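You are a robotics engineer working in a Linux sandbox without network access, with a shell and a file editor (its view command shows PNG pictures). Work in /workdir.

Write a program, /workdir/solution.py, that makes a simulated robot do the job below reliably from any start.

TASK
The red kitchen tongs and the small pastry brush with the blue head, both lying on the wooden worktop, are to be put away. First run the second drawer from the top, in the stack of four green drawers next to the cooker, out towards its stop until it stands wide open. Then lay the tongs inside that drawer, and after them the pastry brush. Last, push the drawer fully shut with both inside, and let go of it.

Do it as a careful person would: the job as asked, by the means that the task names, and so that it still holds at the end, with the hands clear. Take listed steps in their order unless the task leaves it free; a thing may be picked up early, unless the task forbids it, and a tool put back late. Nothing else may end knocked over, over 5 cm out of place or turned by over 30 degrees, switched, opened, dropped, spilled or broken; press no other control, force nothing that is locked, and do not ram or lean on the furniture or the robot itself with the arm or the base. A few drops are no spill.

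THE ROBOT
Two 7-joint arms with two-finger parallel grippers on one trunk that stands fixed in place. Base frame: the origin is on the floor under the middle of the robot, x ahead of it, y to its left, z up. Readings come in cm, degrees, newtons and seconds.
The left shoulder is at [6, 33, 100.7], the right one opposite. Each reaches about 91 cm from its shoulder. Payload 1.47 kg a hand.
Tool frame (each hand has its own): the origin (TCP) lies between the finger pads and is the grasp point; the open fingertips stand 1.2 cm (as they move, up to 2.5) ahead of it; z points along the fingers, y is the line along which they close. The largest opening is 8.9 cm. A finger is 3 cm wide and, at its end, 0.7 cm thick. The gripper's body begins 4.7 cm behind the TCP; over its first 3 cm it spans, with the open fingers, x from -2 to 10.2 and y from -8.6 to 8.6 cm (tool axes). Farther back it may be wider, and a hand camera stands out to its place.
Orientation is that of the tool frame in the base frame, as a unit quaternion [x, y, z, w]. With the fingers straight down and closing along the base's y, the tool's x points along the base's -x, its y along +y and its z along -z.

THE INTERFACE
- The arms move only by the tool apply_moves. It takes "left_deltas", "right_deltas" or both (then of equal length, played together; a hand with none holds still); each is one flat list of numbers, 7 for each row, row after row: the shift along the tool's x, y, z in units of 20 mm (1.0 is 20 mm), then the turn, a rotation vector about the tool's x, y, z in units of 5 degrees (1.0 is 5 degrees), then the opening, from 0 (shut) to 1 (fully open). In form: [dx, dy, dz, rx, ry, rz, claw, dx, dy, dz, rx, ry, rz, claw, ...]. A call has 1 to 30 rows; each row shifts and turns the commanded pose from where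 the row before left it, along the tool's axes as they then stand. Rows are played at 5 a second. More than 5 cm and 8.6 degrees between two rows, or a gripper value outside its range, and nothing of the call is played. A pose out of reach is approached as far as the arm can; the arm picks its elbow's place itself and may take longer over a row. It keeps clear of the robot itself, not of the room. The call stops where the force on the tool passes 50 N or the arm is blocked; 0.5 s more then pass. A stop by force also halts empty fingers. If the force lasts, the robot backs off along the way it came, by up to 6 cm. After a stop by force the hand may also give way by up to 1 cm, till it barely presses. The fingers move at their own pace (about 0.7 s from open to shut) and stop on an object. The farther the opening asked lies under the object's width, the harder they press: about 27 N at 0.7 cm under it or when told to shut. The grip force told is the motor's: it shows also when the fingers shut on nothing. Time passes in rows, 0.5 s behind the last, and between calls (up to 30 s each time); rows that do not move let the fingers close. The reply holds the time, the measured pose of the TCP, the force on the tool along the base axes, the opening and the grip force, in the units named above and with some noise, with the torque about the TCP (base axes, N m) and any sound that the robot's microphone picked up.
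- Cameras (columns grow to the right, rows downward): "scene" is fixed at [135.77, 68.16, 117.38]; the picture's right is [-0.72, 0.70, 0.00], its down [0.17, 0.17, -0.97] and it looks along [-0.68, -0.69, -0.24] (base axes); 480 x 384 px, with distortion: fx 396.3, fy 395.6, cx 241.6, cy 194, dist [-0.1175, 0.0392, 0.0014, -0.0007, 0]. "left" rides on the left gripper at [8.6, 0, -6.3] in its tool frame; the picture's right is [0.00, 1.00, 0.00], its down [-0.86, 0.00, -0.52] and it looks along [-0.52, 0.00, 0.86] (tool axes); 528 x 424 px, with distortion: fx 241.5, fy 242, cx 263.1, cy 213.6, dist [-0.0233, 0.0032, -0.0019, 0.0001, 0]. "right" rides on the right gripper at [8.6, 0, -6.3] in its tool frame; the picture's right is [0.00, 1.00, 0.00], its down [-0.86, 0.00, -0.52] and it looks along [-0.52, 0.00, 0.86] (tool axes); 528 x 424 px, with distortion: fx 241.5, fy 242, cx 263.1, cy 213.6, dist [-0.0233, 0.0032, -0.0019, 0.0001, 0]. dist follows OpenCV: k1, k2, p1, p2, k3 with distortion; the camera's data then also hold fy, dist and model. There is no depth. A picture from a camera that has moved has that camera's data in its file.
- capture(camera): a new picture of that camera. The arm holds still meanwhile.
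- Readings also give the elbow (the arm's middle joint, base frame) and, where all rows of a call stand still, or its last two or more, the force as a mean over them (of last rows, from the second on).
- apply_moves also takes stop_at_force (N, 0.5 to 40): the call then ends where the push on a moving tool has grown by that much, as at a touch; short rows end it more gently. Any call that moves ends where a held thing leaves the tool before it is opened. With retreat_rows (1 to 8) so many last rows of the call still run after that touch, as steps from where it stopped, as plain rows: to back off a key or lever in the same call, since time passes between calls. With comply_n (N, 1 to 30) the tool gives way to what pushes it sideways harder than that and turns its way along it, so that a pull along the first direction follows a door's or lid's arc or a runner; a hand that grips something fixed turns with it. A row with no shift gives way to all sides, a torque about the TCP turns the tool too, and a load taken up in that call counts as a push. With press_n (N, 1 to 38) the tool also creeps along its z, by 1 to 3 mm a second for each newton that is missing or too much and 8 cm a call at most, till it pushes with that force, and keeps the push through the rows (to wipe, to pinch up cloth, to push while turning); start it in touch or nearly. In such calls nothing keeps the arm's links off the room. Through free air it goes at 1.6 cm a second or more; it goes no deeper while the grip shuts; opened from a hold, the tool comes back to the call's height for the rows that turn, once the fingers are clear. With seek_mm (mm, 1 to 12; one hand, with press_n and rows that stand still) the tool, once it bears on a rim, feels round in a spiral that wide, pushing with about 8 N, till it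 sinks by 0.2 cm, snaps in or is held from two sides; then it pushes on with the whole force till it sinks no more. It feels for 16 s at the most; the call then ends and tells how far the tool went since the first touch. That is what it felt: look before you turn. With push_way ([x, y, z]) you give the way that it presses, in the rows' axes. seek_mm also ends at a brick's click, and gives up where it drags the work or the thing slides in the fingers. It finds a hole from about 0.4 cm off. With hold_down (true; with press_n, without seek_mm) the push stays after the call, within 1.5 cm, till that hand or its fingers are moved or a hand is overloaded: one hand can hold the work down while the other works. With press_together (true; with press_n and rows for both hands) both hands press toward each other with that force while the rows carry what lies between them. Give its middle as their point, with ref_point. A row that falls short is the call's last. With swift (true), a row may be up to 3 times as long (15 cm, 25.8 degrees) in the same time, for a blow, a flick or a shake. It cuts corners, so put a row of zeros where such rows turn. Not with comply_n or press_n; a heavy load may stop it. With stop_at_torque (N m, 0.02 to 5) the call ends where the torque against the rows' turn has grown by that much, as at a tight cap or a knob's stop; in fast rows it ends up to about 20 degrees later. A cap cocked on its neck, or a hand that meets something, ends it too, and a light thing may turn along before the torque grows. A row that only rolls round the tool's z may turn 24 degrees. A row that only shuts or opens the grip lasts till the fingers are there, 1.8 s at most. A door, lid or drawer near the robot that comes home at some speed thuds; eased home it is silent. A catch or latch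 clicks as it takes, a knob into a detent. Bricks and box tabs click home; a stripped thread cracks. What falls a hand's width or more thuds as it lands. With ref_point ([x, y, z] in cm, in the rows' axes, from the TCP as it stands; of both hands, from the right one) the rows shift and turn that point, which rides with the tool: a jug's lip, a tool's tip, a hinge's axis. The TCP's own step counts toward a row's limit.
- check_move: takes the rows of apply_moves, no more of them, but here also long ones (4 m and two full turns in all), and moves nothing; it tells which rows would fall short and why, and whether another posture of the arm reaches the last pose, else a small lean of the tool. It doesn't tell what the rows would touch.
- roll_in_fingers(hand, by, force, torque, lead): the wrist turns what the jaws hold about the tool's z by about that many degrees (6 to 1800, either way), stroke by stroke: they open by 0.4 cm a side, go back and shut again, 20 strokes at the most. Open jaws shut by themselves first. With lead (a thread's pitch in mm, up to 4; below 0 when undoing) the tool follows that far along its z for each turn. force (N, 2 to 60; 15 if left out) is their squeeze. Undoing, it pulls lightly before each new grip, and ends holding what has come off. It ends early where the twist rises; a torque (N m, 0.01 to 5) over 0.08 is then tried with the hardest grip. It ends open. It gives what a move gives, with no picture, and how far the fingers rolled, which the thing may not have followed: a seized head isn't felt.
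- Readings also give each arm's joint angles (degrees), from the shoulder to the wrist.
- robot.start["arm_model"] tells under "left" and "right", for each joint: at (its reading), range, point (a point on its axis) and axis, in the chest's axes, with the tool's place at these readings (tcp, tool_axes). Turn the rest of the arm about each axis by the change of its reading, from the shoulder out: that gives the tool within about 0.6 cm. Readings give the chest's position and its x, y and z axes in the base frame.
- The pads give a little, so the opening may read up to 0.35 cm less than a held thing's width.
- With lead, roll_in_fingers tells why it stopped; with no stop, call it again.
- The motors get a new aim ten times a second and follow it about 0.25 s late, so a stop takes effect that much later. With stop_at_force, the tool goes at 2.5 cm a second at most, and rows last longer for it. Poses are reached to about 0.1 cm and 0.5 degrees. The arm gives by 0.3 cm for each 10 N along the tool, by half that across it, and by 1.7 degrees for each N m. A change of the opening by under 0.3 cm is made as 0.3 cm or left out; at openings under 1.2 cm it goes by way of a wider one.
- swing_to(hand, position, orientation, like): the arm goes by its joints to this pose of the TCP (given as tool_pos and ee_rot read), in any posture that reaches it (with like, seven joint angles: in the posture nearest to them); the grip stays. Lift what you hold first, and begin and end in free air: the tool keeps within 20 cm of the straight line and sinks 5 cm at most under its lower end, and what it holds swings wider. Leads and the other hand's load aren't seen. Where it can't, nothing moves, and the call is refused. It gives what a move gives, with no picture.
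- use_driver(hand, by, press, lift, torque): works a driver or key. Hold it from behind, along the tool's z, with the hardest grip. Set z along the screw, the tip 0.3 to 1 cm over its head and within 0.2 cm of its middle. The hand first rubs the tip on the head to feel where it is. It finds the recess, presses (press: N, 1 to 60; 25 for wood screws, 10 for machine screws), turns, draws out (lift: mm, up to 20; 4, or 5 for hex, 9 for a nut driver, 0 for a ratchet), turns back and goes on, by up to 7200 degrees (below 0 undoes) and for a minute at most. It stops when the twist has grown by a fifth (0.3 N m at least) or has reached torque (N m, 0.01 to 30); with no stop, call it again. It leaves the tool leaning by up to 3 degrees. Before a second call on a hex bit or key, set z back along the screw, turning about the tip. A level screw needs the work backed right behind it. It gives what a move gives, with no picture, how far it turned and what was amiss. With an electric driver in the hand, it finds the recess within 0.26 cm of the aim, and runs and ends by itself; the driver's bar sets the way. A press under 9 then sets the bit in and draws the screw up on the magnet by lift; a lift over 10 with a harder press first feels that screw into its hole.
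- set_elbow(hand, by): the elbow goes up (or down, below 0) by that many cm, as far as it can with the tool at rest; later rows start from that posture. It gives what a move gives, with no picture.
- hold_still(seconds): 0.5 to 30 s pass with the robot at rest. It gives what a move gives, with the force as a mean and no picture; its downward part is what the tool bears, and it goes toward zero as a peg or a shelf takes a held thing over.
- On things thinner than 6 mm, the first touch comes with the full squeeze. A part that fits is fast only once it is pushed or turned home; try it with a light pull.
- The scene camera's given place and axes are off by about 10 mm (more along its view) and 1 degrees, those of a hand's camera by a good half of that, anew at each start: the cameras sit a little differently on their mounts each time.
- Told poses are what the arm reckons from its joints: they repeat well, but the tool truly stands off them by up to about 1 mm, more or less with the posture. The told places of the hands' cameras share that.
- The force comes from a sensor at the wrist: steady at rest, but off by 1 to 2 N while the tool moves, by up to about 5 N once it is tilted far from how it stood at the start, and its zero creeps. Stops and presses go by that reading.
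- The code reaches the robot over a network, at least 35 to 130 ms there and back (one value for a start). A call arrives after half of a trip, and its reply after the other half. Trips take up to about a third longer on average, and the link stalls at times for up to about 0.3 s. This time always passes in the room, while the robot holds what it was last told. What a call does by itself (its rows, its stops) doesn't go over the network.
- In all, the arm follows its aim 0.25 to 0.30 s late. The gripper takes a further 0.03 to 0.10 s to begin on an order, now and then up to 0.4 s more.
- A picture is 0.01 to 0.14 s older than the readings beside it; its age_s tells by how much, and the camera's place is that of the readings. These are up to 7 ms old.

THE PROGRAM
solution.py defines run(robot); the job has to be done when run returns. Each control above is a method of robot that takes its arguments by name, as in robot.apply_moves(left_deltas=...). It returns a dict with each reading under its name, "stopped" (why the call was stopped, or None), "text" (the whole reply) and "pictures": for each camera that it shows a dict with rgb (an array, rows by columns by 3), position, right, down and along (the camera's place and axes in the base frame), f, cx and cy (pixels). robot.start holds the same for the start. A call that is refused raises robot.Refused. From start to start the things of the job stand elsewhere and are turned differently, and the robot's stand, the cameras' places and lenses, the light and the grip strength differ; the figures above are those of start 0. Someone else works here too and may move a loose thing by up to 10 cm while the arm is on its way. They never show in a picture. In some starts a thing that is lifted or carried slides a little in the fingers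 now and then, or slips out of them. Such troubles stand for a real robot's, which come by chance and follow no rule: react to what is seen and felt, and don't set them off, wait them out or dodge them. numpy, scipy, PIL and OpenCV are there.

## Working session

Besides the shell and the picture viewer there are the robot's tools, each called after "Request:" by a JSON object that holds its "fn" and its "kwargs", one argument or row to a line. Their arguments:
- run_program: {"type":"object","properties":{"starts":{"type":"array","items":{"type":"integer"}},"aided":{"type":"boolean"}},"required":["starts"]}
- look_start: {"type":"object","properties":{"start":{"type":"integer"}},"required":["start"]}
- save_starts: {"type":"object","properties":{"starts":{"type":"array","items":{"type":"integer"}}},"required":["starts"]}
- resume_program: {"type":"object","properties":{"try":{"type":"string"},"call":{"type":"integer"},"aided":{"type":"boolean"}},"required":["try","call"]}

Start 0 reads:
time_s: 0.0
left_tool_pos: [36.87, 13.18, 110.76]
left_ee_rot: [0.0, 1.0, 0.0, 0.0]
left_contact_force: [0.0, 0.0, 0.0]
left_moment: [0.0, 0.0, 0.0]
left_grip_width: 8.88
left_grasp_force: 0.1
left_joint angles: [52.4, -22.0, -15.4, 114.6, -5.7, 86.6, -141.6]
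left_elbow: [3.3, 38.8, 129.8]
right_tool_pos: [33.54, -20.08, 117.27]
right_ee_rot: [0.001, 1.0, 0.001, 0.0]
right_contact_force: [0.0, 0.0, 0.0]
right_moment: [0.0, 0.0, 0.0]
right_grip_width: 8.88
right_grasp_force: 0.0
right_joint angles: [67.3, -34.5, -25.5, 109.5, -14.4, 101.8, -137.1]
right_elbow: [3.2, -45.6, 127.5]
chest position: [-0.0, 0.01, 100.71]
chest axes: [[1.0, 0.0, 0.0], [0.0, 1.0, 0.0], [0.0, 0.0, 1.0]]
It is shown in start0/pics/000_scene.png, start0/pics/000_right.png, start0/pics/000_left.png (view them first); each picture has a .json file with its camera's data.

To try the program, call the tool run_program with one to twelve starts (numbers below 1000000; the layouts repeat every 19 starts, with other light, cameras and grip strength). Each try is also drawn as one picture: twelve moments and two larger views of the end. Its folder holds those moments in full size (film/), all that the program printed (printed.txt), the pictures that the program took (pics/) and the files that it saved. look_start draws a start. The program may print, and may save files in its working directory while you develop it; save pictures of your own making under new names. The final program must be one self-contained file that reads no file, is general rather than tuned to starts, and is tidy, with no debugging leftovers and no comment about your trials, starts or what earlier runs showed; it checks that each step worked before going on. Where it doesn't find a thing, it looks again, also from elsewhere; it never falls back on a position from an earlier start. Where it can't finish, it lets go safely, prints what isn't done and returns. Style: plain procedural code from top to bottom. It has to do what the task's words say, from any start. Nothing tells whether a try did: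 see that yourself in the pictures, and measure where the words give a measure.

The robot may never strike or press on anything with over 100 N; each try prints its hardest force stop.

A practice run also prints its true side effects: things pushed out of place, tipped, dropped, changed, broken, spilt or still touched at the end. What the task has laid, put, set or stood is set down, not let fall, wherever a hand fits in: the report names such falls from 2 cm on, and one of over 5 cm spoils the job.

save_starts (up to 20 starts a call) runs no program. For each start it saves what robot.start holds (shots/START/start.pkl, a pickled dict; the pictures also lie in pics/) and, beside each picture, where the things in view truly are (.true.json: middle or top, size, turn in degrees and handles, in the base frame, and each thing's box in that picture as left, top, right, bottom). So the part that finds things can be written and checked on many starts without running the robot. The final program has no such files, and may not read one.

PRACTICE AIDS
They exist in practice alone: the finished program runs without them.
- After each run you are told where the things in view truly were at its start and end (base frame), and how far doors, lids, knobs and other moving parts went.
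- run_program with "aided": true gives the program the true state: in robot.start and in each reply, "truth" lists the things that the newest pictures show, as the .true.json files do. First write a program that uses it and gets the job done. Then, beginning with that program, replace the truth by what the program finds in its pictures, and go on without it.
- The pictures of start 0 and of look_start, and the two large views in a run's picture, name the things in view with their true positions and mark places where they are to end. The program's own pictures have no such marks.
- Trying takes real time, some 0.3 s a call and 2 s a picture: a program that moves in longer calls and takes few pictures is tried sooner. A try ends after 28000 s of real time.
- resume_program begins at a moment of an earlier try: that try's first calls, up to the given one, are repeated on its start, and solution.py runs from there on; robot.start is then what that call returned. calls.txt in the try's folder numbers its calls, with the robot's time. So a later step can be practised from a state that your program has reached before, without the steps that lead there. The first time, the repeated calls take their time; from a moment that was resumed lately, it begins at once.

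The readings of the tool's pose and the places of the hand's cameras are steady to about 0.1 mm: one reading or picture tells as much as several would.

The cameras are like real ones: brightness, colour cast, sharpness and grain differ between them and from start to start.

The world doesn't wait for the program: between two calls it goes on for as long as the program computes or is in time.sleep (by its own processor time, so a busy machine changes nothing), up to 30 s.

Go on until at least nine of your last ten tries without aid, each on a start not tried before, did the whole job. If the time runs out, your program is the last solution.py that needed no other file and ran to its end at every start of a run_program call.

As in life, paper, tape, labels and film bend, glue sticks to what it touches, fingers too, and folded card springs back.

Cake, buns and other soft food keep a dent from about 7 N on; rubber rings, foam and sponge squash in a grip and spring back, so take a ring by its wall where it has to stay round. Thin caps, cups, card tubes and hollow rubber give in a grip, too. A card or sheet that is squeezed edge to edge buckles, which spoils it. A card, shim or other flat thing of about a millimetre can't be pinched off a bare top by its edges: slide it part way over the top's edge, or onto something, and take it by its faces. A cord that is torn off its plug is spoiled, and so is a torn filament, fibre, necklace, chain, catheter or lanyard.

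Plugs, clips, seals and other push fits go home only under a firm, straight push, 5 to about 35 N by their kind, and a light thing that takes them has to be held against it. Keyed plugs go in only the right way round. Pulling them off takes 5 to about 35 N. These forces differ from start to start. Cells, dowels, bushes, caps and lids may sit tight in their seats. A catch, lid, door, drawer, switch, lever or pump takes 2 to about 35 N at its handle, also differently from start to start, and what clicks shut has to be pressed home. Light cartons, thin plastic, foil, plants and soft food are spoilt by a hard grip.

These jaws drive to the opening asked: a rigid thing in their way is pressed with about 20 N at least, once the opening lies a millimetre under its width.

```bash
cd /workdir; ls -laR . | head -50; cat start0/pics/*.json; nproc; free -g; python3 -c "import cv2, scipy, numpy; print(cv2.__version__, scipy.__version__, numpy.__version__)"; pip list 2>/dev/null
```

```text
.:
total 16
drwxr-xr-x  4 agent agent 4096 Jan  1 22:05 .
drwxr-xr-x 22 root  root  4096 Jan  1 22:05 ..
drwxr-xr-x  2 agent agent 4096 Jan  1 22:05 pics
drwxr-xr-x  3 agent agent 4096 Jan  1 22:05 start0

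./pics:
total 8
drwxr-xr-x 2 agent agent 4096 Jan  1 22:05 .
drwxr-xr-x 4 agent agent 4096 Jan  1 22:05 ..

./start0:
total 12
drwxr-xr-x 3 agent agent 4096 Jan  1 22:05 .
drwxr-xr-x 4 agent agent 4096 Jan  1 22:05 ..
drwxr-xr-x 2 agent agent 4096 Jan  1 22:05 pics

./start0/pics:
total 860
drwxr-xr-x 2 agent agent   4096 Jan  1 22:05 .
drwxr-xr-x 3 agent agent   4096 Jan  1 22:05 ..
-rw-r--r-- 1 agent agent    272 Jan  1  1970 000_left.json
-rw-r--r-- 1 agent agent 281104 Jan  1  1970 000_left.png
-rw-r--r-- 1 agent agent    272 Jan  1  1970 000_right.json
-rw-r--r-- 1 agent agent 272290 Jan  1  1970 000_right.png
-rw-r--r-- 1 agent agent    276 Jan  1  1970 000_scene.json
-rw-r--r-- 1 agent agent 302253 Jan  1  1970 000_scene.png
{"position": [28.35, 13.15, 117.07], "right": [0.0003, 1.0, 0.0023], "down": [0.8565, -0.0015, 0.5161], "along": [0.5161, 0.0017, -0.8565], "f": 241.5, "cx": 263.1, "cy": 213.6, "fy": 242.0, "dist": [-0.0233, 0.0032, -0.0019, 0.0001, 0], "model": "radial", "age_s": 0.095}{"position": [24.88, -20.12, 123.44], "right": [0.0009, 1.0, 0.0043], "down": [0.8566, -0.003, 0.5161], "along": [0.5161, 0.0032, -0.8566], "f": 241.5, "cx": 263.1, "cy": 213.6, "fy": 242.0, "dist": [-0.0233, 0.0032, -0.0019, 0.0001, 0], "model": "radial", "age_s": 0.104}{"position": [135.77, 68.16, 117.38], "right": [-0.7156, 0.6985, 0.0], "down": [0.1674, 0.1715, -0.9709], "along": [-0.6782, -0.6947, -0.2397], "f": 396.3, "cx": 241.6, "cy": 194.0, "fy": 395.6, "dist": [-0.1175, 0.0392, 0.0014, -0.0007, 0], "model": "radial", "age_s": 0.106}2
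               total        used        free      shared  buff/cache   available
Mem:               3           0           3           0           0           3
Swap:              0           0           0
4.12.0 1.16.1 2.3.5
```

View /workdir/start0/pics/000_scene.png

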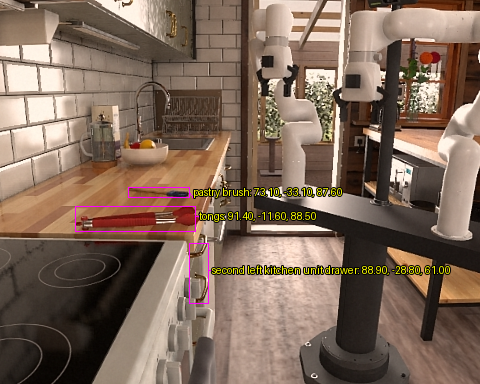

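View /workdir/start0/pics/000_right.png

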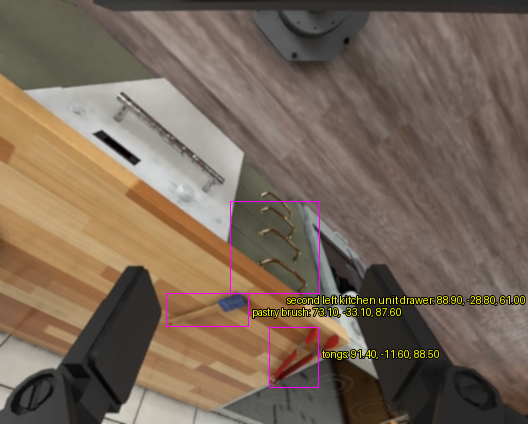

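View /workdir/start0/pics/000_left.png

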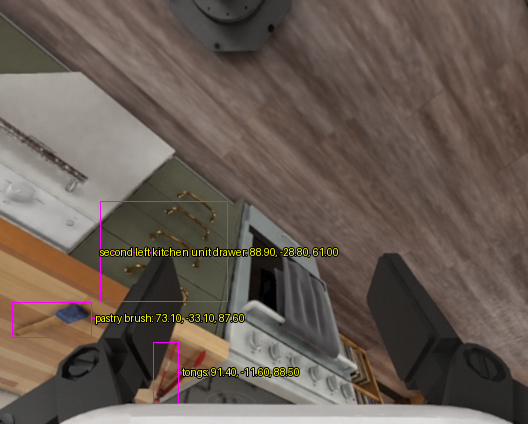

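Request:
{"fn": "save_starts", "kwargs": {
  "starts": [0,1,2,3,4,5,6,7,8,9,10,11,12,13,14,15,16,17,18]
}}

```text
shots/0: start.pkl, pics/000_scene.true.json, pics/000_right.true.json, pics/000_left.true.json
shots/1: start.pkl, pics/000_scene.true.json, pics/000_right.true.json, pics/000_left.true.json
shots/2: start.pkl, pics/000_scene.true.json, pics/000_right.true.json, pics/000_left.true.json
shots/3: start.pkl, pics/000_scene.true.json, pics/000_right.true.json, pics/000_left.true.json
shots/4: start.pkl, pics/000_scene.true.json, pics/000_right.true.json, pics/000_left.true.json
shots/5: start.pkl, pics/000_scene.true.json, pics/000_right.true.json, pics/000_left.true.json
shots/6: start.pkl, pics/000_scene.true.json, pics/000_right.true.json, pics/000_left.true.json
shots/7: start.pkl, pics/000_scene.true.json, pics/000_right.true.json, pics/000_left.true.json
shots/8: start.pkl, pics/000_scene.true.json, pics/000_right.true.json, pics/000_left.true.json
shots/9: start.pkl, pics/000_scene.true.json, pics/000_right.true.json, pics/000_left.true.json
shots/10: start.pkl, pics/000_scene.true.json, pics/000_right.true.json, pics/000_left.true.json
shots/11: start.pkl, pics/000_scene.true.json, pics/000_right.true.json, pics/000_left.true.json
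shots/12: start.pkl, pics/000_scene.true.json, pics/000_right.true.json, pics/000_left.true.json
shots/13: start.pkl, pics/000_scene.true.json, pics/000_right.true.json, pics/000_left.true.json
shots/14: start.pkl, pics/000_scene.true.json, pics/000_right.true.json, pics/000_left.true.json
shots/15: start.pkl, pics/000_scene.true.json, pics/000_right.true.json, pics/000_left.true.json
shots/16: start.pkl, pics/000_scene.true.json, pics/000_right.true.json, pics/000_left.true.json
shots/17: start.pkl, pics/000_scene.true.json, pics/000_right.true.json, pics/000_left.true.json
shots/18: start.pkl, pics/000_scene.true.json, pics/000_right.true.json, pics/000_left.true.json
```

```bash
cd /workdir; ls -R shots/0; for f in shots/0/pics/*.true.json; do echo $f; cat $f; echo; done; python3 -c "
import pickle
d=pickle.load(open('shots/0/start.pkl','rb'))
for k,v in d.items():
    if k=='pictures':
        for c,p in v.items(): print(c,{a:(b if a!='rgb' else b.shape) for a,b in p.items()})
    else: print(k,repr(v))
"
```

```text
shots/0:
pics
start.pkl

shots/0/pics:
000_left.json
000_left.png
000_left.true.json
000_right.json
000_right.png
000_right.true.json
000_scene.json
000_scene.png
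000_scene.true.json
shots/0/pics/000_left.true.json
{"time_s": 0.0, "things": [{"name": "second left kitchen unit drawer", "centre": [88.9, -28.8, 61.0], "handles": [[71.9, -11.8, 62.4]], "moves": "slides", "axis": [-0.71, 0.71, 0.0], "now": 0.0, "shut_open": [0.0, 45.5], "box": [100, 201, 227, 301]}, {"name": "tongs", "centre": [91.4, -11.6, 88.5], "size": [26.9, 4.5, 3.0], "yaw": 151.0, "tilt": 0, "foot_top_z": [87.0, 90.0], "handles": [[94.9, -11.9, 88.5]], "box": [153, 342, 178, 403]}, {"name": "pastry brush", "centre": [73.1, -33.1, 87.6], "size": [20.6, 3.6, 1.1], "yaw": 114.0, "tilt": 0, "foot_top_z": [87.0, 88.1], "handles": [[74.7, -36.6, 87.5]], "box": [12, 302, 91, 337]}]}
shots/0/pics/000_right.true.json
{"time_s": 0.0, "things": [{"name": "second left kitchen unit drawer", "centre": [88.9, -28.8, 61.0], "handles": [[71.9, -11.8, 62.4]], "moves": "slides", "axis": [-0.71, 0.71, 0.0], "now": 0.0, "shut_open": [0.0, 45.5], "box": [230, 201, 319, 293]}, {"name": "tongs", "centre": [91.4, -11.6, 88.5], "size": [26.9, 4.5, 3.0], "yaw": 151.0, "tilt": 0, "foot_top_z": [87.0, 90.0], "handles": [[94.9, -11.9, 88.5]], "box": [269, 327, 318, 387]}, {"name": "pastry brush", "centre": [73.1, -33.1, 87.6], "size": [20.6, 3.6, 1.1], "yaw": 114.0, "tilt": 0, "foot_top_z": [87.0, 88.1], "handles": [[74.7, -36.6, 87.5]], "box": [166, 293, 248, 326]}]}
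shots/0/pics/000_scene.true.json
{"time_s": 0.0, "things": [{"name": "second left kitchen unit drawer", "centre": [88.9, -28.8, 61.0], "handles": [[71.9, -11.8, 62.4]], "moves": "slides", "axis": [-0.71, 0.71, 0.0], "now": 0.0, "shut_open": [0.0, 45.5], "box": [189, 243, 208, 303]}, {"name": "tongs", "centre": [91.4, -11.6, 88.5], "size": [26.9, 4.5, 3.0], "yaw": 151.0, "tilt": 0, "foot_top_z": [87.0, 90.0], "handles": [[94.9, -11.9, 88.5]], "box": [75, 206, 195, 231]}, {"name": "pastry brush", "centre": [73.1, -33.1, 87.6], "size": [20.6, 3.6, 1.1], "yaw": 114.0, "tilt": 0, "foot_top_z": [87.0, 88.1], "handles": [[74.7, -36.6, 87.5]], "box": [128, 187, 189, 197]}]}
stopped None
text 'time_s: 0.0\nleft_tool_pos: [36.87, 13.18, 110.76]\nleft_ee_rot: [0.0, 1.0, 0.0, 0.0]\nleft_contact_force: [0.0, 0.0, 0.0]\nleft_moment: [0.0, 0.0, 0.0]\nleft_grip_width: 8.88\nleft_grasp_force: 0.1\nleft_joint angles: [52.4, -22.0, -15.4, 114.6, -5.7, 86.6, -141.6]\nleft_elbow: [3.3, 38.8, 129.8]\nright_tool_pos: [33.54, -20.08, 117.27]\nright_ee_rot: [0.001, 1.0, 0.001, 0.0]\nright_contact_force: [0.0, 0.0, 0.0]\nright_moment: [0.0, 0.0, 0.0]\nright_grip_width: 8.88\nright_grasp_force: 0.0\nright_joint angles: [67.3, -34.5, -25.5, 109.5, -14.4, 101.8, -137.1]\nright_elbow: [3.2, -45.6, 127.5]\nchest position: [-0.0, 0.01, 100.71]\nchest axes: [[1.0, 0.0, 0.0], [0.0, 1.0, 0.0], [0.0, 0.0, 1.0]]'
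time_s 0.0
left_tool_pos [36.87, 13.18, 110.76]
left_ee_rot [0.0, 1.0, 0.0, 0.0]
left_contact_force [0.0, 0.0, 0.0]
left_moment [0.0, 0.0, 0.0]
left_grip_width 8.88
left_grasp_force 0.1
left_joint angles [52.4, -22.0, -15.4, 114.6, -5.7, 86.6, -141.6]
left_elbow [3.3, 38.8, 129.8]
right_tool_pos [33.54, -20.08, 117.27]
right_ee_rot [0.001, 1.0, 0.001, 0.0]
right_contact_force [0.0, 0.0, 0.0]
right_moment [0.0, 0.0, 0.0]
right_grip_width 8.88
right_grasp_force 0.0
right_joint angles [67.3, -34.5, -25.5, 109.5, -14.4, 101.8, -137.1]
right_elbow [3.2, -45.6, 127.5]
chest position [-0.0, 0.01, 100.71]
chest axes [[1.0, 0.0, 0.0], [0.0, 1.0, 0.0], [0.0, 0.0, 1.0]]
scene {'position': array([135.77,  68.16, 117.38]), 'right': array([-0.7156,  0.6985,  0.    ]), 'down': array([ 0.1674,  0.1715, -0.9709]), 'along': array([-0.6782, -0.6947, -0.2397]), 'f': 396.3, 'cx': 241.6, 'cy': 194.0, 'fy': 395.6, 'dist': array([-0.1175,  0.0392,  0.0014, -0.0007,  0.    ]), 'model': 'radial', 'age_s': 0.106, 'rgb': (384, 480, 3)}
right {'position': array([ 24.88, -20.12, 123.44]), 'right': array([9.0e-04, 1.0e+00, 4.3e-03]), 'down': array([ 0.8566, -0.003 ,  0.5161]), 'along': array([ 0.5161,  0.0032, -0.8566]), 'f': 241.5, 'cx': 263.1, 'cy': 213.6, 'fy': 242.0, 'dist': array([-0.0233,  0.0032, -0.0019,  0.0001,  0.    ]), 'model': 'radial', 'age_s': 0.104, 'rgb': (424, 528, 3)}
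left {'position': array([ 28.35,  13.15, 117.07]), 'right': array([3.0e-04, 1.0e+00, 2.3e-03]), 'down': array([ 0.8565, -0.0015,  0.5161]), 'along': array([ 0.5161,  0.0017, -0.8565]), 'f': 241.5, 'cx': 263.1, 'cy': 213.6, 'fy': 242.0, 'dist': array([-0.0233,  0.0032, -0.0019,  0.0001,  0.    ]), 'model': 'radial', 'age_s': 0.095, 'rgb': (424, 528, 3)}
arm_model {'left': {'at': [52.42, -21.99, -15.42, 114.64, -5.72, 86.64, -141.6], 'range': [[-175.0, 175.0], [-116.0, 118.0], [-175.0, 175.0], [-3.0, 181.0], [-175.0, 175.0], [-95.0, 178.0], [-175.0, 175.0]], 'point': [[6.0, 33.0, 0.0], [6.0, 33.0, 0.0], [-0.69, 41.69, 27.17], [3.28, 38.83, 29.06], [30.9, 17.91, 34.76], [30.9, 17.91, 34.76], [36.86, 13.18, 25.05]], 'axis': [[0.0, 0.0, -1.0], [0.7925, 0.6098, 0.0], [0.2283, -0.2967, -0.9273], [0.6137, 0.7833, -0.0995], [-0.7822, 0.6203, 0.0586], [0.6214, 0.7835, 0.0], [0.0, 0.0, 1.0]], 'slides': [False, False, False, False, False, False, False], 'tcp': [36.86, 13.18, 10.08], 'tool_axes': [[-1.0, 0.0003, 0.0], [0.0003, 1.0, 0.0], [0.0, 0.0, -1.0]]}, 'right': {'at': [67.34, -34.5, -25.55, 109.54, -14.36, 101.81, -137.13], 'range': [[-175.0, 175.0], [-116.0, 118.0], [-175.0, 175.0], [-3.0, 181.0], [-175.0, 175.0], [-95.0, 178.0], [-175.0, 175.0]], 'point': [[6.0, -33.0, 0.0], [6.0, -33.0, 0.0], [-0.39, -48.31, 24.15], [3.2, -45.58, 26.83], [27.97, -25.28, 41.23], [27.97, -25.28, 41.23], [33.55, -20.1, 31.54]], 'axis': [[0.0, 0.0, 1.0], [-0.9228, 0.3853, 0.0], [-0.2182, -0.5226, 0.8242], [-0.6956, 0.6756, 0.2443], [0.718, 0.6648, 0.2059], [-0.6796, 0.7335, 0.0016], [-0.0001, 0.0021, -1.0]], 'slides': [False, False, False, False, False, False, False], 'tcp': [33.55, -20.07, 16.56], 'tool_axes': [[-1.0, 0.001, 0.0001], [0.001, 1.0, 0.0021], [-0.0001, 0.0021, -1.0]]}}
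```

```bash
cd /workdir; cat > summ.py <<'E'
import pickle,json,numpy as np,glob
for s in range(19):
    d=pickle.load(open(f'shots/{s}/start.pkl','rb'))
    th={}
    seen={}
    for c in ['scene','left','right']:
        for t in json.load(open(f'shots/{s}/pics/000_{c}.true.json'))['things']:
            th[t['name']]=t; seen.setdefault(t['name'],[]).append(c[0])
    print('==',s,'chest',d['chest position'],d['chest axes'][0],'L',d['left_tool_pos'],d['left_ee_rot'],'R',d['right_tool_pos'],d['right_ee_rot'],'cam',d['pictures']['scene']['position'],d['pictures']['scene']['along'],d['pictures']['scene']['f'])
    for n,t in th.items():
        print('   ',n,seen[n],{k:v for k,v in t.items() if k not in('name','box','moves')})
E
python3 summ.py
python3 - <<'E'
import cv2,numpy as np
for c in ['scene','left','right']:
    ims=[cv2.imread(f'/workdir/shots/{s}/pics/000_{c}.png') for s in range(19)]
    ims=[cv2.resize(i,(480,384)) for i in ims]
    for s,i in enumerate(ims): cv2.putText(i,str(s),(5,25),0,0.9,(0,255,255),2)
    ims.append(np.zeros_like(ims[0]))
    cv2.imwrite(f'/workdir/m_{c}.jpg',np.vstack([np.hstack(ims[r*4:r*4+4]) for r in range(5)]))
E
```

```text
== 0 chest [-0.0, 0.01, 100.71] [1.0, 0.0, 0.0] L [36.87, 13.18, 110.76] [0.0, 1.0, 0.0, 0.0] R [33.54, -20.08, 117.27] [0.001, 1.0, 0.001, 0.0] cam [135.77  68.16 117.38] [-0.6782 -0.6947 -0.2397] 396.3
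    second left kitchen unit drawer ['s', 'l', 'r'] {'centre': [88.9, -28.8, 61.0], 'handles': [[71.9, -11.8, 62.4]], 'axis': [-0.71, 0.71, 0.0], 'now': 0.0, 'shut_open': [0.0, 45.5]}
    tongs ['s', 'l', 'r'] {'centre': [91.4, -11.6, 88.5], 'size': [26.9, 4.5, 3.0], 'yaw': 151.0, 'tilt': 0, 'foot_top_z': [87.0, 90.0], 'handles': [[94.9, -11.9, 88.5]]}
    pastry brush ['s', 'l', 'r'] {'centre': [73.1, -33.1, 87.6], 'size': [20.6, 3.6, 1.1], 'yaw': 114.0, 'tilt': 0, 'foot_top_z': [87.0, 88.1], 'handles': [[74.7, -36.6, 87.5]]}
== 1 chest [0.0, 0.02, 100.71] [1.0, 0.0, 0.0] L [37.32, 11.82, 115.23] [0.001, 1.0, 0.001, 0.0] R [34.23, -19.08, 116.98] [0.001, 1.0, 0.0, 0.0] cam [114.26  79.97 126.33] [-0.5532 -0.7647 -0.3305] 392.7
    second left kitchen unit drawer ['s', 'l', 'r'] {'centre': [85.4, -25.3, 61.0], 'handles': [[68.4, -8.3, 62.4]], 'axis': [-0.71, 0.71, 0.0], 'now': 0.0, 'shut_open': [0.0, 45.5]}
    tongs ['s', 'l', 'r'] {'centre': [81.6, -11.3, 88.5], 'size': [26.9, 4.5, 3.0], 'yaw': -75.0, 'tilt': 0, 'foot_top_z': [87.0, 90.0], 'handles': [[79.4, -8.6, 88.5]]}
    pastry brush ['s', 'l', 'r'] {'centre': [62.8, -33.8, 87.6], 'size': [20.6, 3.6, 1.1], 'yaw': 35.0, 'tilt': 0, 'foot_top_z': [87.0, 88.1], 'handles': [[59.6, -36.0, 87.5]]}
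== 2 chest [-0.01, -0.0, 100.69] [1.0, 0.0002, 0.0] L [32.65, 21.62, 116.87] [0.0, 1.0, 0.0, 0.001] R [37.89, -10.08, 108.33] [0.0, 1.0, 0.0, 0.001] cam [  90.38 -126.63  130.99] [-0.3081  0.9074 -0.2857] 460.5
    second left kitchen unit drawer ['s', 'l', 'r'] {'centre': [81.8, 28.8, 61.0], 'handles': [[64.8, 11.8, 62.4]], 'axis': [-0.71, -0.71, 0.0], 'now': 0.0, 'shut_open': [0.0, 45.5]}
    tongs ['s', 'l', 'r'] {'centre': [81.0, 39.6, 88.5], 'size': [26.9, 4.5, 3.0], 'yaw': 119.0, 'tilt': 0, 'foot_top_z': [87.0, 90.0], 'handles': [[83.8, 37.5, 88.5]]}
    pastry brush ['s', 'l', 'r'] {'centre': [86.4, 3.1, 87.6], 'size': [20.6, 3.6, 1.1], 'yaw': -165.0, 'tilt': 0, 'foot_top_z': [87.0, 88.1], 'handles': [[90.1, 4.1, 87.5]]}
    cooker front right knob ['s', 'l', 'r'] {'centre': [43.3, 33.0, 78.7], 'handles': [[42.6, 32.3, 78.7]], 'axis': [0.71, 0.71, 0.0], 'pivot': [44.2, 33.9, 78.7], 'now': 180.0, 'shut_open': [180.0, 0.0]}
    cooker back right knob ['s', 'l', 'r'] {'centre': [37.7, 38.7, 78.7], 'handles': [[36.9, 38.0, 78.7]], 'axis': [0.71, 0.71, 0.0], 'pivot': [38.5, 39.5, 78.7], 'now': 180.0, 'shut_open': [180.0, 0.0]}
    oven temperature knob ['s', 'l', 'r'] {'centre': [31.3, 45.0, 78.7], 'handles': [[30.6, 44.3, 78.7]], 'axis': [0.71, 0.71, 0.0], 'pivot': [32.2, 45.9, 78.7], 'now': -0.0, 'shut_open': [0.0, 260.0]}
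== 3 chest [0.0, 0.01, 100.7] [1.0, 0.0, 0.0] L [31.77, 4.39, 114.99] [0.001, 1.0, 0.001, 0.0] R [36.98, -27.82, 109.35] [0.0, 1.0, 0.0, 0.0] cam [  7.46 121.59 131.22] [ 0.2613 -0.9135 -0.3119] 460.5
    second left kitchen unit drawer ['s', 'l', 'r'] {'centre': [85.4, -25.3, 61.0], 'handles': [[68.4, -8.3, 62.4]], 'axis': [-0.71, 0.71, 0.0], 'now': 0.0, 'shut_open': [0.0, 45.5]}
    tongs ['s', 'l', 'r'] {'centre': [79.0, -41.7, 88.5], 'size': [26.9, 4.5, 3.0], 'yaw': 137.0, 'tilt': 0, 'foot_top_z': [87.0, 90.0], 'handles': [[82.3, -42.8, 88.5]]}
    pastry brush ['s', 'l', 'r'] {'centre': [57.5, -45.0, 87.6], 'size': [20.6, 3.6, 1.1], 'yaw': 140.0, 'tilt': 0, 'foot_top_z': [87.0, 88.1], 'handles': [[60.4, -47.5, 87.5]]}
    dishwasher program dial ['s', 'l', 'r'] {'centre': [45.4, -33.1, 75.1], 'handles': [[45.2, -32.9, 75.1]], 'axis': [0.71, -0.71, 0.0], 'pivot': [46.2, -33.9, 75.1], 'now': 0.0, 'shut_open': [0.0, 240.0]}
    dishwasher power button ['s', 'l', 'r'] {'centre': [53.1, -26.6, 74.5], 'handles': [[53.0, -26.5, 74.5]], 'axis': [0.71, -0.71, 0.0], 'now': -0.0, 'shut_open': [0.0, 0.2]}
    dishwasher start button ['s', 'l', 'r'] {'centre': [28.3, -51.4, 74.5], 'handles': [[28.2, -51.3, 74.5]], 'axis': [0.71, -0.71, 0.0], 'now': -0.0, 'shut_open': [0.0, 0.2]}
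== 4 chest [-0.0, -0.01, 100.72] [1.0, 0.0, 0.0] L [38.68, -6.12, 112.42] [0.0, 1.0, 0.0, 0.0] R [18.62, -71.03, 114.45] [0.0, 1.0, 0.0, 0.0] cam [100.85  39.78 107.95] [-0.6252 -0.7511 -0.2121] 370.6
    second left kitchen unit drawer ['s', 'l', 'r'] {'centre': [42.5, -78.2, 61.0], 'handles': [[42.5, -54.2, 62.4]], 'axis': [0.0, 1.0, 0.0], 'now': 0.0, 'shut_open': [0.0, 45.5]}
    tongs ['s', 'l', 'r'] {'centre': [56.1, -91.8, 88.5], 'size': [26.9, 4.5, 3.0], 'yaw': -69.0, 'tilt': 0, 'foot_top_z': [87.0, 90.0], 'handles': [[53.6, -89.4, 88.5]]}
    pastry brush ['s', 'l', 'r'] {'centre': [14.7, -88.7, 87.6], 'size': [20.6, 3.6, 1.1], 'yaw': -130.0, 'tilt': 0, 'foot_top_z': [87.0, 88.1], 'handles': [[17.2, -85.8, 87.5]]}
    dishwasher program dial ['s', 'l', 'r'] {'centre': [8.7, -55.5, 75.1], 'handles': [[8.7, -55.2, 75.1]], 'axis': [0.0, -1.0, 0.0], 'pivot': [8.7, -56.6, 75.1], 'now': 0.0, 'shut_open': [0.0, 240.0]}
    lemon ['s', 'l', 'r'] {'centre': [-18.4, -83.9, 94.7], 'size': [6.6, 6.6, 9.6], 'yaw': 124.0, 'tilt': 104, 'foot_top_z': [90.1, 99.3]}
== 5 chest [0.01, -0.0, 100.69] [1.0, 0.0, 0.0] L [37.19, 12.38, 109.83] [0.0, 1.0, 0.002, 0.0] R [39.09, -24.75, 108.51] [0.0, 1.0, 0.0, 0.0] cam [ 11.36 116.79 145.73] [ 0.3083 -0.852  -0.4231] 460.5
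    second left kitchen unit drawer ['s', 'l', 'r'] {'centre': [85.4, -25.3, 61.0], 'handles': [[68.4, -8.3, 62.4]], 'axis': [-0.71, 0.71, 0.0], 'now': 0.0, 'shut_open': [0.0, 45.5]}
    tongs ['s', 'l', 'r'] {'centre': [81.7, -6.7, 88.5], 'size': [26.9, 4.5, 3.0], 'yaw': 15.0, 'tilt': 0, 'foot_top_z': [87.0, 90.0], 'handles': [[79.0, -8.9, 88.5]]}
    pastry brush ['s', 'l', 'r'] {'centre': [39.5, -50.7, 87.6], 'size': [20.6, 3.6, 1.1], 'yaw': 172.0, 'tilt': 0, 'foot_top_z': [87.0, 88.1], 'handles': [[43.4, -51.2, 87.5]]}
    dishwasher program dial ['s', 'l', 'r'] {'centre': [45.4, -33.1, 75.1], 'handles': [[45.2, -32.9, 75.1]], 'axis': [0.71, -0.71, 0.0], 'pivot': [46.2, -33.9, 75.1], 'now': 0.0, 'shut_open': [0.0, 240.0]}
    dishwasher power button ['s', 'l', 'r'] {'centre': [53.1, -26.6, 74.5], 'handles': [[53.0, -26.5, 74.5]], 'axis': [0.71, -0.71, 0.0], 'now': -0.0, 'shut_open': [0.0, 0.2]}
    dishwasher start button ['s', 'l', 'r'] {'centre': [28.3, -51.4, 74.5], 'handles': [[28.2, -51.3, 74.5]], 'axis': [0.71, -0.71, 0.0], 'now': -0.0, 'shut_open': [0.0, 0.2]}
== 6 chest [-0.01, 0.01, 100.69] [1.0, 0.0, 0.0] L [37.56, 11.08, 117.69] [0.0, 1.0, 0.0, 0.0] R [36.74, -28.11, 109.43] [0.0, 1.0, 0.0, 0.0] cam [  4.37  79.59 125.65] [ 0.4623 -0.8029 -0.3763] 390.7
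    second left kitchen unit drawer ['s', 'l', 'r'] {'centre': [81.8, -28.8, 61.0], 'handles': [[64.8, -11.8, 62.4]], 'axis': [-0.71, 0.71, 0.0], 'now': 0.0, 'shut_open': [0.0, 45.5]}
    tongs ['s', 'l', 'r'] {'centre': [90.2, -23.8, 88.5], 'size': [26.9, 4.5, 3.0], 'yaw': 170.0, 'tilt': 0, 'foot_top_z': [87.0, 90.0], 'handles': [[93.6, -22.9, 88.5]]}
    pastry brush ['s', 'l', 'r'] {'centre': [48.9, -35.8, 87.6], 'size': [20.6, 3.6, 1.1], 'yaw': 17.0, 'tilt': 0, 'foot_top_z': [87.0, 88.1], 'handles': [[45.2, -36.9, 87.5]]}
    dishwasher program dial ['s', 'l', 'r'] {'centre': [41.8, -36.6, 75.1], 'handles': [[41.7, -36.4, 75.1]], 'axis': [0.71, -0.71, 0.0], 'pivot': [42.6, -37.4, 75.1], 'now': 0.0, 'shut_open': [0.0, 240.0]}
    dishwasher power button ['s', 'l', 'r'] {'centre': [49.6, -30.2, 74.5], 'handles': [[49.4, -30.0, 74.5]], 'axis': [0.71, -0.71, 0.0], 'now': -0.0, 'shut_open': [0.0, 0.2]}
== 7 chest [0.01, -0.02, 100.7] [1.0, 0.0002, 0.0] L [35.75, 15.98, 113.64] [0.0, 1.0, 0.0, 0.0] R [36.59, -13.87, 111.19] [0.0, 1.0, 0.0, 0.0] cam [138.64 -66.23 110.34] [-0.767   0.6118 -0.1931] 450.5
    second left kitchen unit drawer ['s', 'l', 'r'] {'centre': [88.9, 21.7, 61.0], 'handles': [[71.9, 4.8, 62.4]], 'axis': [-0.71, -0.71, 0.0], 'now': 0.0, 'shut_open': [0.0, 45.5]}
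    tongs ['s', 'l', 'r'] {'centre': [66.2, 26.4, 88.5], 'size': [26.9, 4.5, 3.0], 'yaw': -135.0, 'tilt': 7, 'foot_top_z': [86.5, 90.5], 'handles': [[67.4, 29.7, 88.4]]}
    pastry brush ['s', 'l', 'r'] {'centre': [76.4, 21.9, 87.6], 'size': [20.6, 3.6, 1.1], 'yaw': 56.0, 'tilt': 0, 'foot_top_z': [87.0, 88.1], 'handles': [[74.2, 18.8, 87.5]]}
    cooker front right knob ['s', 'l', 'r'] {'centre': [50.4, 25.9, 78.7], 'handles': [[49.7, 25.2, 78.7]], 'axis': [0.71, 0.71, 0.0], 'pivot': [51.3, 26.8, 78.7], 'now': 180.0, 'shut_open': [180.0, 0.0]}
    cooker back right knob ['s', 'l', 'r'] {'centre': [44.7, 31.6, 78.7], 'handles': [[44.0, 30.9, 78.7]], 'axis': [0.71, 0.71, 0.0], 'pivot': [45.6, 32.5, 78.7], 'now': 180.0, 'shut_open': [180.0, 0.0]}
    oven temperature knob ['s', 'l', 'r'] {'centre': [38.4, 38.0, 78.7], 'handles': [[37.7, 37.2, 78.7]], 'axis': [0.71, 0.71, 0.0], 'pivot': [39.2, 38.8, 78.7], 'now': -0.0, 'shut_open': [0.0, 260.0]}
    hood fan switch ['s', 'l', 'r'] {'centre': [59.3, 41.6, 137.1], 'handles': [[59.2, 41.5, 137.1]], 'axis': [0.71, -0.71, 0.0], 'now': 0.0, 'shut_open': [0.0, 3.6]}
== 8 chest [-0.0, -0.01, 100.69] [1.0, 0.0, 0.0] L [38.23, 8.49, 114.67] [-0.001, 1.0, 0.0, -0.001] R [34.52, -18.45, 114.36] [0.0, 1.0, 0.0, 0.0] cam [ 15.25  85.16 128.12] [ 0.2852 -0.8701 -0.4019] 391.9
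    second left kitchen unit drawer ['s', 'l', 'r'] {'centre': [85.4, -25.3, 61.0], 'handles': [[68.4, -8.3, 62.4]], 'axis': [-0.71, 0.71, 0.0], 'now': 0.0, 'shut_open': [0.0, 45.5]}
    tongs ['s', 'l', 'r'] {'centre': [69.5, -19.5, 88.3], 'size': [26.9, 4.5, 3.0], 'yaw': -85.0, 'tilt': 2, 'foot_top_z': [86.3, 90.2], 'handles': [[67.7, -16.4, 88.1]]}
    pastry brush ['s', 'l', 'r'] {'centre': [56.2, -34.0, 87.6], 'size': [20.6, 3.6, 1.1], 'yaw': -32.0, 'tilt': 0, 'foot_top_z': [87.0, 88.1], 'handles': [[52.9, -32.0, 87.5]]}
    dishwasher program dial ['s', 'l', 'r'] {'centre': [45.4, -33.1, 75.1], 'handles': [[45.2, -32.9, 75.1]], 'axis': [0.71, -0.71, 0.0], 'pivot': [46.2, -33.9, 75.1], 'now': 0.0, 'shut_open': [0.0, 240.0]}
    dishwasher power button ['s', 'l', 'r'] {'centre': [53.1, -26.6, 74.5], 'handles': [[53.0, -26.5, 74.5]], 'axis': [0.71, -0.71, 0.0], 'now': -0.0, 'shut_open': [0.0, 0.2]}
== 9 chest [0.02, 0.0, 100.71] [1.0, 0.0, 0.0] L [36.86, 13.25, 114.27] [0.0, 1.0, 0.0, 0.0] R [39.98, -23.42, 109.32] [0.001, 1.0, -0.001, 0.0] cam [-28.68 146.12 142.65] [ 0.4711 -0.8265 -0.3081] 460.5
    second left kitchen unit drawer ['s', 'l', 'r'] {'centre': [85.4, -25.3, 61.0], 'handles': [[68.4, -8.3, 62.4]], 'axis': [-0.71, 0.71, 0.0], 'now': 0.0, 'shut_open': [0.0, 45.5]}
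    tongs ['s', 'l', 'r'] {'centre': [82.1, -11.9, 88.5], 'size': [26.9, 4.5, 3.0], 'yaw': -7.0, 'tilt': 0, 'foot_top_z': [87.0, 90.0], 'handles': [[78.7, -12.9, 88.5]]}
    pastry brush ['s', 'l', 'r'] {'centre': [54.8, -39.4, 87.6], 'size': [20.6, 3.6, 1.1], 'yaw': 14.0, 'tilt': 0, 'foot_top_z': [87.0, 88.1], 'handles': [[51.1, -40.3, 87.5]]}
    dishwasher program dial ['s', 'l', 'r'] {'centre': [45.4, -33.1, 75.1], 'handles': [[45.2, -32.9, 75.1]], 'axis': [0.71, -0.71, 0.0], 'pivot': [46.2, -33.9, 75.1], 'now': 0.0, 'shut_open': [0.0, 240.0]}
    dishwasher power button ['s', 'l', 'r'] {'centre': [53.1, -26.6, 74.5], 'handles': [[53.0, -26.5, 74.5]], 'axis': [0.71, -0.71, 0.0], 'now': -0.0, 'shut_open': [0.0, 0.2]}
== 10 chest [0.02, 0.0, 100.71] [1.0, 0.0, 0.0] L [37.82, 10.19, 113.58] [0.0, 1.0, 0.0, 0.0] R [40.62, -31.77, 112.09] [0.0, 1.0, 0.001, 0.0] cam [ 40.22  94.56 106.37] [ 0.0715 -0.9779 -0.1962] 431.3
    second left kitchen unit drawer ['s', 'l', 'r'] {'centre': [88.9, -28.8, 61.0], 'handles': [[71.9, -11.8, 62.4]], 'axis': [-0.71, 0.71, 0.0], 'now': 0.0, 'shut_open': [0.0, 45.5]}
    tongs ['s', 'l', 'r'] {'centre': [82.9, -22.7, 88.5], 'size': [26.9, 4.5, 3.0], 'yaw': -55.0, 'tilt': 0, 'foot_top_z': [87.0, 90.0], 'handles': [[79.9, -20.9, 88.5]]}
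    pastry brush ['s', 'l', 'r'] {'centre': [69.2, -48.1, 87.6], 'size': [20.6, 3.6, 1.1], 'yaw': 142.0, 'tilt': 0, 'foot_top_z': [87.0, 88.1], 'handles': [[72.2, -50.5, 87.5]]}
    dishwasher program dial ['s', 'l', 'r'] {'centre': [48.9, -36.6, 75.1], 'handles': [[48.7, -36.4, 75.1]], 'axis': [0.71, -0.71, 0.0], 'pivot': [49.7, -37.4, 75.1], 'now': 0.0, 'shut_open': [0.0, 240.0]}
    dishwasher power button ['s', 'l', 'r'] {'centre': [56.6, -30.2, 74.5], 'handles': [[56.5, -30.0, 74.5]], 'axis': [0.71, -0.71, 0.0], 'now': -0.0, 'shut_open': [0.0, 0.2]}
    dishwasher start button ['s', 'l', 'r'] {'centre': [31.9, -54.9, 74.5], 'handles': [[31.8, -54.8, 74.5]], 'axis': [0.71, -0.71, 0.0], 'now': -0.0, 'shut_open': [0.0, 0.2]}
== 11 chest [-0.01, 0.01, 100.69] [1.0, 0.0, 0.0] L [31.47, 63.94, 111.1] [0.0, 1.0, 0.0, 0.001] R [38.05, -9.33, 115.59] [0.001, 1.0, 0.0, -0.001] cam [ -5.69 -71.36 106.79] [ 0.6476  0.7284 -0.2235] 392.6
    second left kitchen unit drawer ['s', 'l', 'r'] {'centre': [81.8, 28.8, 61.0], 'handles': [[64.8, 11.8, 62.4]], 'axis': [-0.71, -0.71, 0.0], 'now': 0.0, 'shut_open': [0.0, 45.5]}
    tongs ['s', 'l', 'r'] {'centre': [76.0, 34.9, 88.5], 'size': [26.9, 4.5, 3.0], 'yaw': 115.0, 'tilt': 0, 'foot_top_z': [87.0, 90.0], 'handles': [[78.6, 32.6, 88.5]]}
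    pastry brush ['s', 'l', 'r'] {'centre': [91.1, 12.2, 87.6], 'size': [20.6, 3.6, 1.1], 'yaw': 127.0, 'tilt': 0, 'foot_top_z': [87.0, 88.1], 'handles': [[93.4, 9.1, 87.5]]}
    hood visor ['s', 'l', 'r'] {'centre': [53.5, 67.0, 137.3], 'handles': [[44.9, 58.3, 137.0]], 'axis': [-0.71, -0.71, 0.0], 'now': 11.5, 'shut_open': [0.0, 11.5]}
    oven function knob ['s', 'l', 'r'] {'centre': [24.9, 51.4, 78.7], 'handles': [[24.2, 50.7, 78.7]], 'axis': [0.71, 0.71, 0.0], 'pivot': [25.8, 52.3, 78.7], 'now': -0.0, 'shut_open': [0.0, 90.0]}
    cooker back left knob ['s', 'l', 'r'] {'centre': [18.6, 57.8, 78.7], 'handles': [[17.9, 57.0, 78.7]], 'axis': [0.71, 0.71, 0.0], 'pivot': [19.4, 58.6, 78.7], 'now': 180.0, 'shut_open': [180.0, 0.0]}
    hood fan switch ['s', 'l', 'r'] {'centre': [52.2, 48.7, 137.1], 'handles': [[52.1, 48.6, 137.1]], 'axis': [0.71, -0.71, 0.0], 'now': 0.0, 'shut_open': [0.0, 3.6]}
    oven temperature knob ['s', 'l', 'r'] {'centre': [31.3, 45.0, 78.7], 'handles': [[30.6, 44.3, 78.7]], 'axis': [0.71, 0.71, 0.0], 'pivot': [32.2, 45.9, 78.7], 'now': -0.0, 'shut_open': [0.0, 260.0]}
    cooker back right knob ['s', 'l', 'r'] {'centre': [37.7, 38.7, 78.7], 'handles': [[37.0, 37.9, 78.7]], 'axis': [0.71, 0.71, 0.0], 'pivot': [38.5, 39.5, 78.7], 'now': 180.0, 'shut_open': [180.0, 0.0]}
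== 12 chest [-0.01, 0.01, 100.71] [1.0, 0.0, 0.0] L [38.09, 9.02, 112.09] [0.0, 1.0, 0.0, 0.0] R [33.23, -20.74, 113.5] [0.0, 1.0, 0.0, 0.0] cam [ 33.95  93.11 124.75] [ 0.0966 -0.9262 -0.3644] 404.0
    second left kitchen unit drawer ['s', 'l', 'r'] {'centre': [85.4, -25.3, 61.0], 'handles': [[68.4, -8.3, 62.4]], 'axis': [-0.71, 0.71, 0.0], 'now': 0.0, 'shut_open': [0.0, 45.5]}
    tongs ['s', 'l', 'r'] {'centre': [71.8, -17.7, 88.2], 'size': [26.9, 4.5, 3.0], 'yaw': -80.0, 'tilt': 2, 'foot_top_z': [86.3, 90.2], 'handles': [[69.8, -14.9, 88.1]]}
    pastry brush ['s', 'l', 'r'] {'centre': [75.0, -52.2, 87.6], 'size': [20.6, 3.6, 1.1], 'yaw': -53.0, 'tilt': 0, 'foot_top_z': [87.0, 88.1], 'handles': [[72.6, -49.1, 87.5]]}
    dishwasher program dial ['s', 'l', 'r'] {'centre': [45.4, -33.1, 75.1], 'handles': [[45.2, -32.9, 75.1]], 'axis': [0.71, -0.71, 0.0], 'pivot': [46.2, -33.9, 75.1], 'now': 0.0, 'shut_open': [0.0, 240.0]}
    dishwasher power button ['s', 'l', 'r'] {'centre': [53.1, -26.6, 74.5], 'handles': [[53.0, -26.5, 74.5]], 'axis': [0.71, -0.71, 0.0], 'now': -0.0, 'shut_open': [0.0, 0.2]}
== 13 chest [-0.0, 0.02, 100.73] [1.0, 0.0002, 0.0] L [31.82, 22.77, 115.78] [0.0, 1.0, 0.0, 0.001] R [37.77, -10.07, 118.12] [0.0, 1.0, 0.0, -0.002] cam [ 33.38 -87.24 123.45] [ 0.0793  0.9297 -0.3597] 392.6
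    second left kitchen unit drawer ['s', 'l', 'r'] {'centre': [81.8, 28.8, 61.0], 'handles': [[64.8, 11.8, 62.4]], 'axis': [-0.71, -0.71, 0.0], 'now': 0.0, 'shut_open': [0.0, 45.5]}
    tongs ['s', 'l', 'r'] {'centre': [82.4, 41.3, 88.5], 'size': [26.9, 4.5, 3.0], 'yaw': -46.0, 'tilt': 0, 'foot_top_z': [87.0, 90.0], 'handles': [[79.1, 42.6, 88.5]]}
    pastry brush ['s', 'l', 'r'] {'centre': [61.2, 20.6, 87.6], 'size': [20.6, 3.6, 1.1], 'yaw': -48.0, 'tilt': 0, 'foot_top_z': [87.0, 88.1], 'handles': [[58.6, 23.5, 87.5]]}
    cooker front right knob ['s', 'l', 'r'] {'centre': [43.3, 33.0, 78.7], 'handles': [[42.6, 32.3, 78.7]], 'axis': [0.71, 0.71, 0.0], 'pivot': [44.2, 33.9, 78.7], 'now': 180.0, 'shut_open': [180.0, 0.0]}
    cooker back right knob ['s', 'l', 'r'] {'centre': [37.7, 38.7, 78.7], 'handles': [[36.9, 38.0, 78.7]], 'axis': [0.71, 0.71, 0.0], 'pivot': [38.5, 39.5, 78.7], 'now': 180.0, 'shut_open': [180.0, 0.0]}
    oven temperature knob ['s', 'l', 'r'] {'centre': [31.3, 45.0, 78.7], 'handles': [[30.6, 44.3, 78.7]], 'axis': [0.71, 0.71, 0.0], 'pivot': [32.2, 45.9, 78.7], 'now': -0.0, 'shut_open': [0.0, 260.0]}
== 14 chest [-0.01, 0.01, 100.69] [1.0, 0.0, 0.0] L [38.32, 8.41, 115.97] [-0.002, 1.0, 0.0, 0.001] R [30.75, -24.25, 115.24] [0.0, 1.0, 0.0, 0.0] cam [ 67.58 130.04 112.98] [-0.1286 -0.9766 -0.1724] 457.4
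    second left kitchen unit drawer ['s', 'l', 'r'] {'centre': [78.3, -32.3, 61.0], 'handles': [[61.3, -15.3, 62.4]], 'axis': [-0.71, 0.71, 0.0], 'now': 0.0, 'shut_open': [0.0, 45.5]}
    tongs ['s', 'l', 'r'] {'centre': [89.5, -21.0, 88.5], 'size': [26.9, 4.5, 3.0], 'yaw': 154.0, 'tilt': 0, 'foot_top_z': [87.0, 90.0], 'handles': [[93.0, -21.1, 88.5]]}
    pastry brush ['s', 'l', 'r'] {'centre': [76.7, -34.3, 87.6], 'size': [20.6, 3.6, 1.1], 'yaw': -21.0, 'tilt': 0, 'foot_top_z': [87.0, 88.1], 'handles': [[73.1, -32.9, 87.5]]}
    dishwasher program dial ['s', 'l', 'r'] {'centre': [38.3, -40.1, 75.1], 'handles': [[38.1, -40.0, 75.1]], 'axis': [0.71, -0.71, 0.0], 'pivot': [39.1, -40.9, 75.1], 'now': 0.0, 'shut_open': [0.0, 240.0]}
    dishwasher power button ['s', 'l', 'r'] {'centre': [46.0, -33.7, 74.5], 'handles': [[45.9, -33.6, 74.5]], 'axis': [0.71, -0.71, 0.0], 'now': -0.0, 'shut_open': [0.0, 0.2]}
== 15 chest [0.01, -0.02, 100.71] [1.0, 0.0, 0.0] L [31.63, -5.2, 117.06] [0.0, 1.0, 0.0, 0.0] R [41.8, -44.06, 113.06] [0.0, 1.0, 0.0, 0.0] cam [ 99.05  61.51 132.08] [-0.4779 -0.7943 -0.3752] 322.7
    second left kitchen unit drawer ['s', 'l', 'r'] {'centre': [71.2, -46.5, 61.0], 'handles': [[54.2, -29.5, 62.4]], 'axis': [-0.71, 0.71, 0.0], 'now': 0.0, 'shut_open': [0.0, 45.5]}
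    tongs ['s', 'l', 'r'] {'centre': [84.1, -47.3, 88.5], 'size': [26.9, 4.5, 3.0], 'yaw': -20.0, 'tilt': 0, 'foot_top_z': [87.0, 90.0], 'handles': [[80.6, -47.6, 88.5]]}
    pastry brush ['s', 'l', 'r'] {'centre': [76.2, -73.3, 87.6], 'size': [20.6, 3.6, 1.1], 'yaw': -95.0, 'tilt': 0, 'foot_top_z': [87.0, 88.1], 'handles': [[76.5, -69.4, 87.5]]}
    dishwasher power button ['s', 'l', 'r'] {'centre': [38.9, -47.8, 74.5], 'handles': [[38.8, -47.7, 74.5]], 'axis': [0.71, -0.71, 0.0], 'now': -0.0, 'shut_open': [0.0, 0.2]}
    dishwasher program dial ['s', 'l', 'r'] {'centre': [31.2, -54.3, 75.1], 'handles': [[31.1, -54.1, 75.1]], 'axis': [0.71, -0.71, 0.0], 'pivot': [32.0, -55.1, 75.1], 'now': 0.0, 'shut_open': [0.0, 240.0]}
== 16 chest [0.0, -0.01, 100.7] [1.0, 0.0, 0.0] L [37.04, 12.73, 117.29] [0.0, 1.0, 0.0, 0.0] R [43.06, -29.29, 110.85] [0.0, 1.0, 0.0, 0.0] cam [ 60.1   93.47 125.92] [-0.1231 -0.9217 -0.3677] 398.1
    second left kitchen unit drawer ['s', 'l', 'r'] {'centre': [85.4, -25.3, 61.0], 'handles': [[68.4, -8.3, 62.4]], 'axis': [-0.71, 0.71, 0.0], 'now': 0.0, 'shut_open': [0.0, 45.5]}
    tongs ['s', 'l', 'r'] {'centre': [80.2, -19.8, 88.5], 'size': [26.9, 4.5, 3.0], 'yaw': -18.0, 'tilt': 0, 'foot_top_z': [87.0, 90.0], 'handles': [[76.7, -20.2, 88.5]]}
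    pastry brush ['s', 'l', 'r'] {'centre': [51.9, -50.8, 87.6], 'size': [20.6, 3.6, 1.1], 'yaw': 146.0, 'tilt': 0, 'foot_top_z': [87.0, 88.1], 'handles': [[55.1, -52.9, 87.5]]}
    dishwasher program dial ['s', 'l', 'r'] {'centre': [45.4, -33.1, 75.1], 'handles': [[45.2, -32.9, 75.1]], 'axis': [0.71, -0.71, 0.0], 'pivot': [46.2, -33.9, 75.1], 'now': 0.0, 'shut_open': [0.0, 240.0]}
    dishwasher power button ['s', 'l', 'r'] {'centre': [53.1, -26.6, 74.5], 'handles': [[53.0, -26.5, 74.5]], 'axis': [0.71, -0.71, 0.0], 'now': -0.0, 'shut_open': [0.0, 0.2]}
== 17 chest [-0.01, 0.01, 100.69] [1.0, 0.0, 0.0] L [37.53, 10.96, 116.85] [0.0, 1.0, 0.001, 0.0] R [33.05, -21.0, 117.49] [0.0, 1.0, 0.0, 0.0] cam [ 11.98  84.38 108.41] [ 0.3688 -0.9037 -0.2174] 406.0
    second left kitchen unit drawer ['s', 'l', 'r'] {'centre': [88.9, -28.8, 61.0], 'handles': [[71.9, -11.8, 62.4]], 'axis': [-0.71, 0.71, 0.0], 'now': 0.0, 'shut_open': [0.0, 45.5]}
    tongs ['s', 'l', 'r'] {'centre': [84.2, -20.3, 88.5], 'size': [26.9, 4.5, 3.0], 'yaw': 140.0, 'tilt': 0, 'foot_top_z': [87.0, 90.0], 'handles': [[87.6, -21.2, 88.5]]}
    pastry brush ['s', 'l', 'r'] {'centre': [60.5, -34.6, 87.6], 'size': [20.6, 3.6, 1.1], 'yaw': -179.0, 'tilt': 0, 'foot_top_z': [87.0, 88.1], 'handles': [[64.3, -34.5, 87.5]]}
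== 18 chest [0.0, 0.01, 100.7] [1.0, 0.0, 0.0] L [38.26, 8.63, 110.69] [-0.001, 1.0, 0.001, 0.0] R [32.53, -21.79, 113.71] [0.0, 1.0, 0.0, 0.0] cam [ 42.95  92.88 117.68] [ 0.0597 -0.9526 -0.2983] 415.8
    second left kitchen unit drawer ['s', 'l', 'r'] {'centre': [88.9, -28.8, 61.0], 'handles': [[71.9, -11.8, 62.4]], 'axis': [-0.71, 0.71, 0.0], 'now': 0.0, 'shut_open': [0.0, 45.5]}
    tongs ['s', 'l', 'r'] {'centre': [83.8, -27.5, 88.5], 'size': [26.9, 4.5, 3.0], 'yaw': -13.0, 'tilt': 0, 'foot_top_z': [87.0, 90.0], 'handles': [[80.4, -28.2, 88.5]]}
    pastry brush ['s', 'l', 'r'] {'centre': [66.9, -43.3, 87.6], 'size': [20.6, 3.6, 1.1], 'yaw': -47.0, 'tilt': 0, 'foot_top_z': [87.0, 88.1], 'handles': [[64.2, -40.5, 87.5]]}
    dishwasher program dial ['s', 'l', 'r'] {'centre': [48.9, -36.6, 75.1], 'handles': [[48.7, -36.4, 75.1]], 'axis': [0.71, -0.71, 0.0], 'pivot': [49.7, -37.4, 75.1], 'now': 0.0, 'shut_open': [0.0, 240.0]}
```

View /workdir/m_scene.jpg

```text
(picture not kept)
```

View /workdir/m_right.jpg

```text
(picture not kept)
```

View /workdir/m_left.jpg

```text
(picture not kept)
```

```bash
cd /workdir; python3 - <<'E'
import cv2,numpy as np
a=[cv2.resize(cv2.imread(f'/workdir/shots/{s}/pics/000_scene.png'),None,fx=2,fy=2,interpolation=cv2.INTER_CUBIC) for s in (9,12,2,4)]
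cv2.imwrite('v.jpg',np.vstack([np.hstack(a[:2]),np.hstack(a[2:])]))
E
```

```text
(no output)
```

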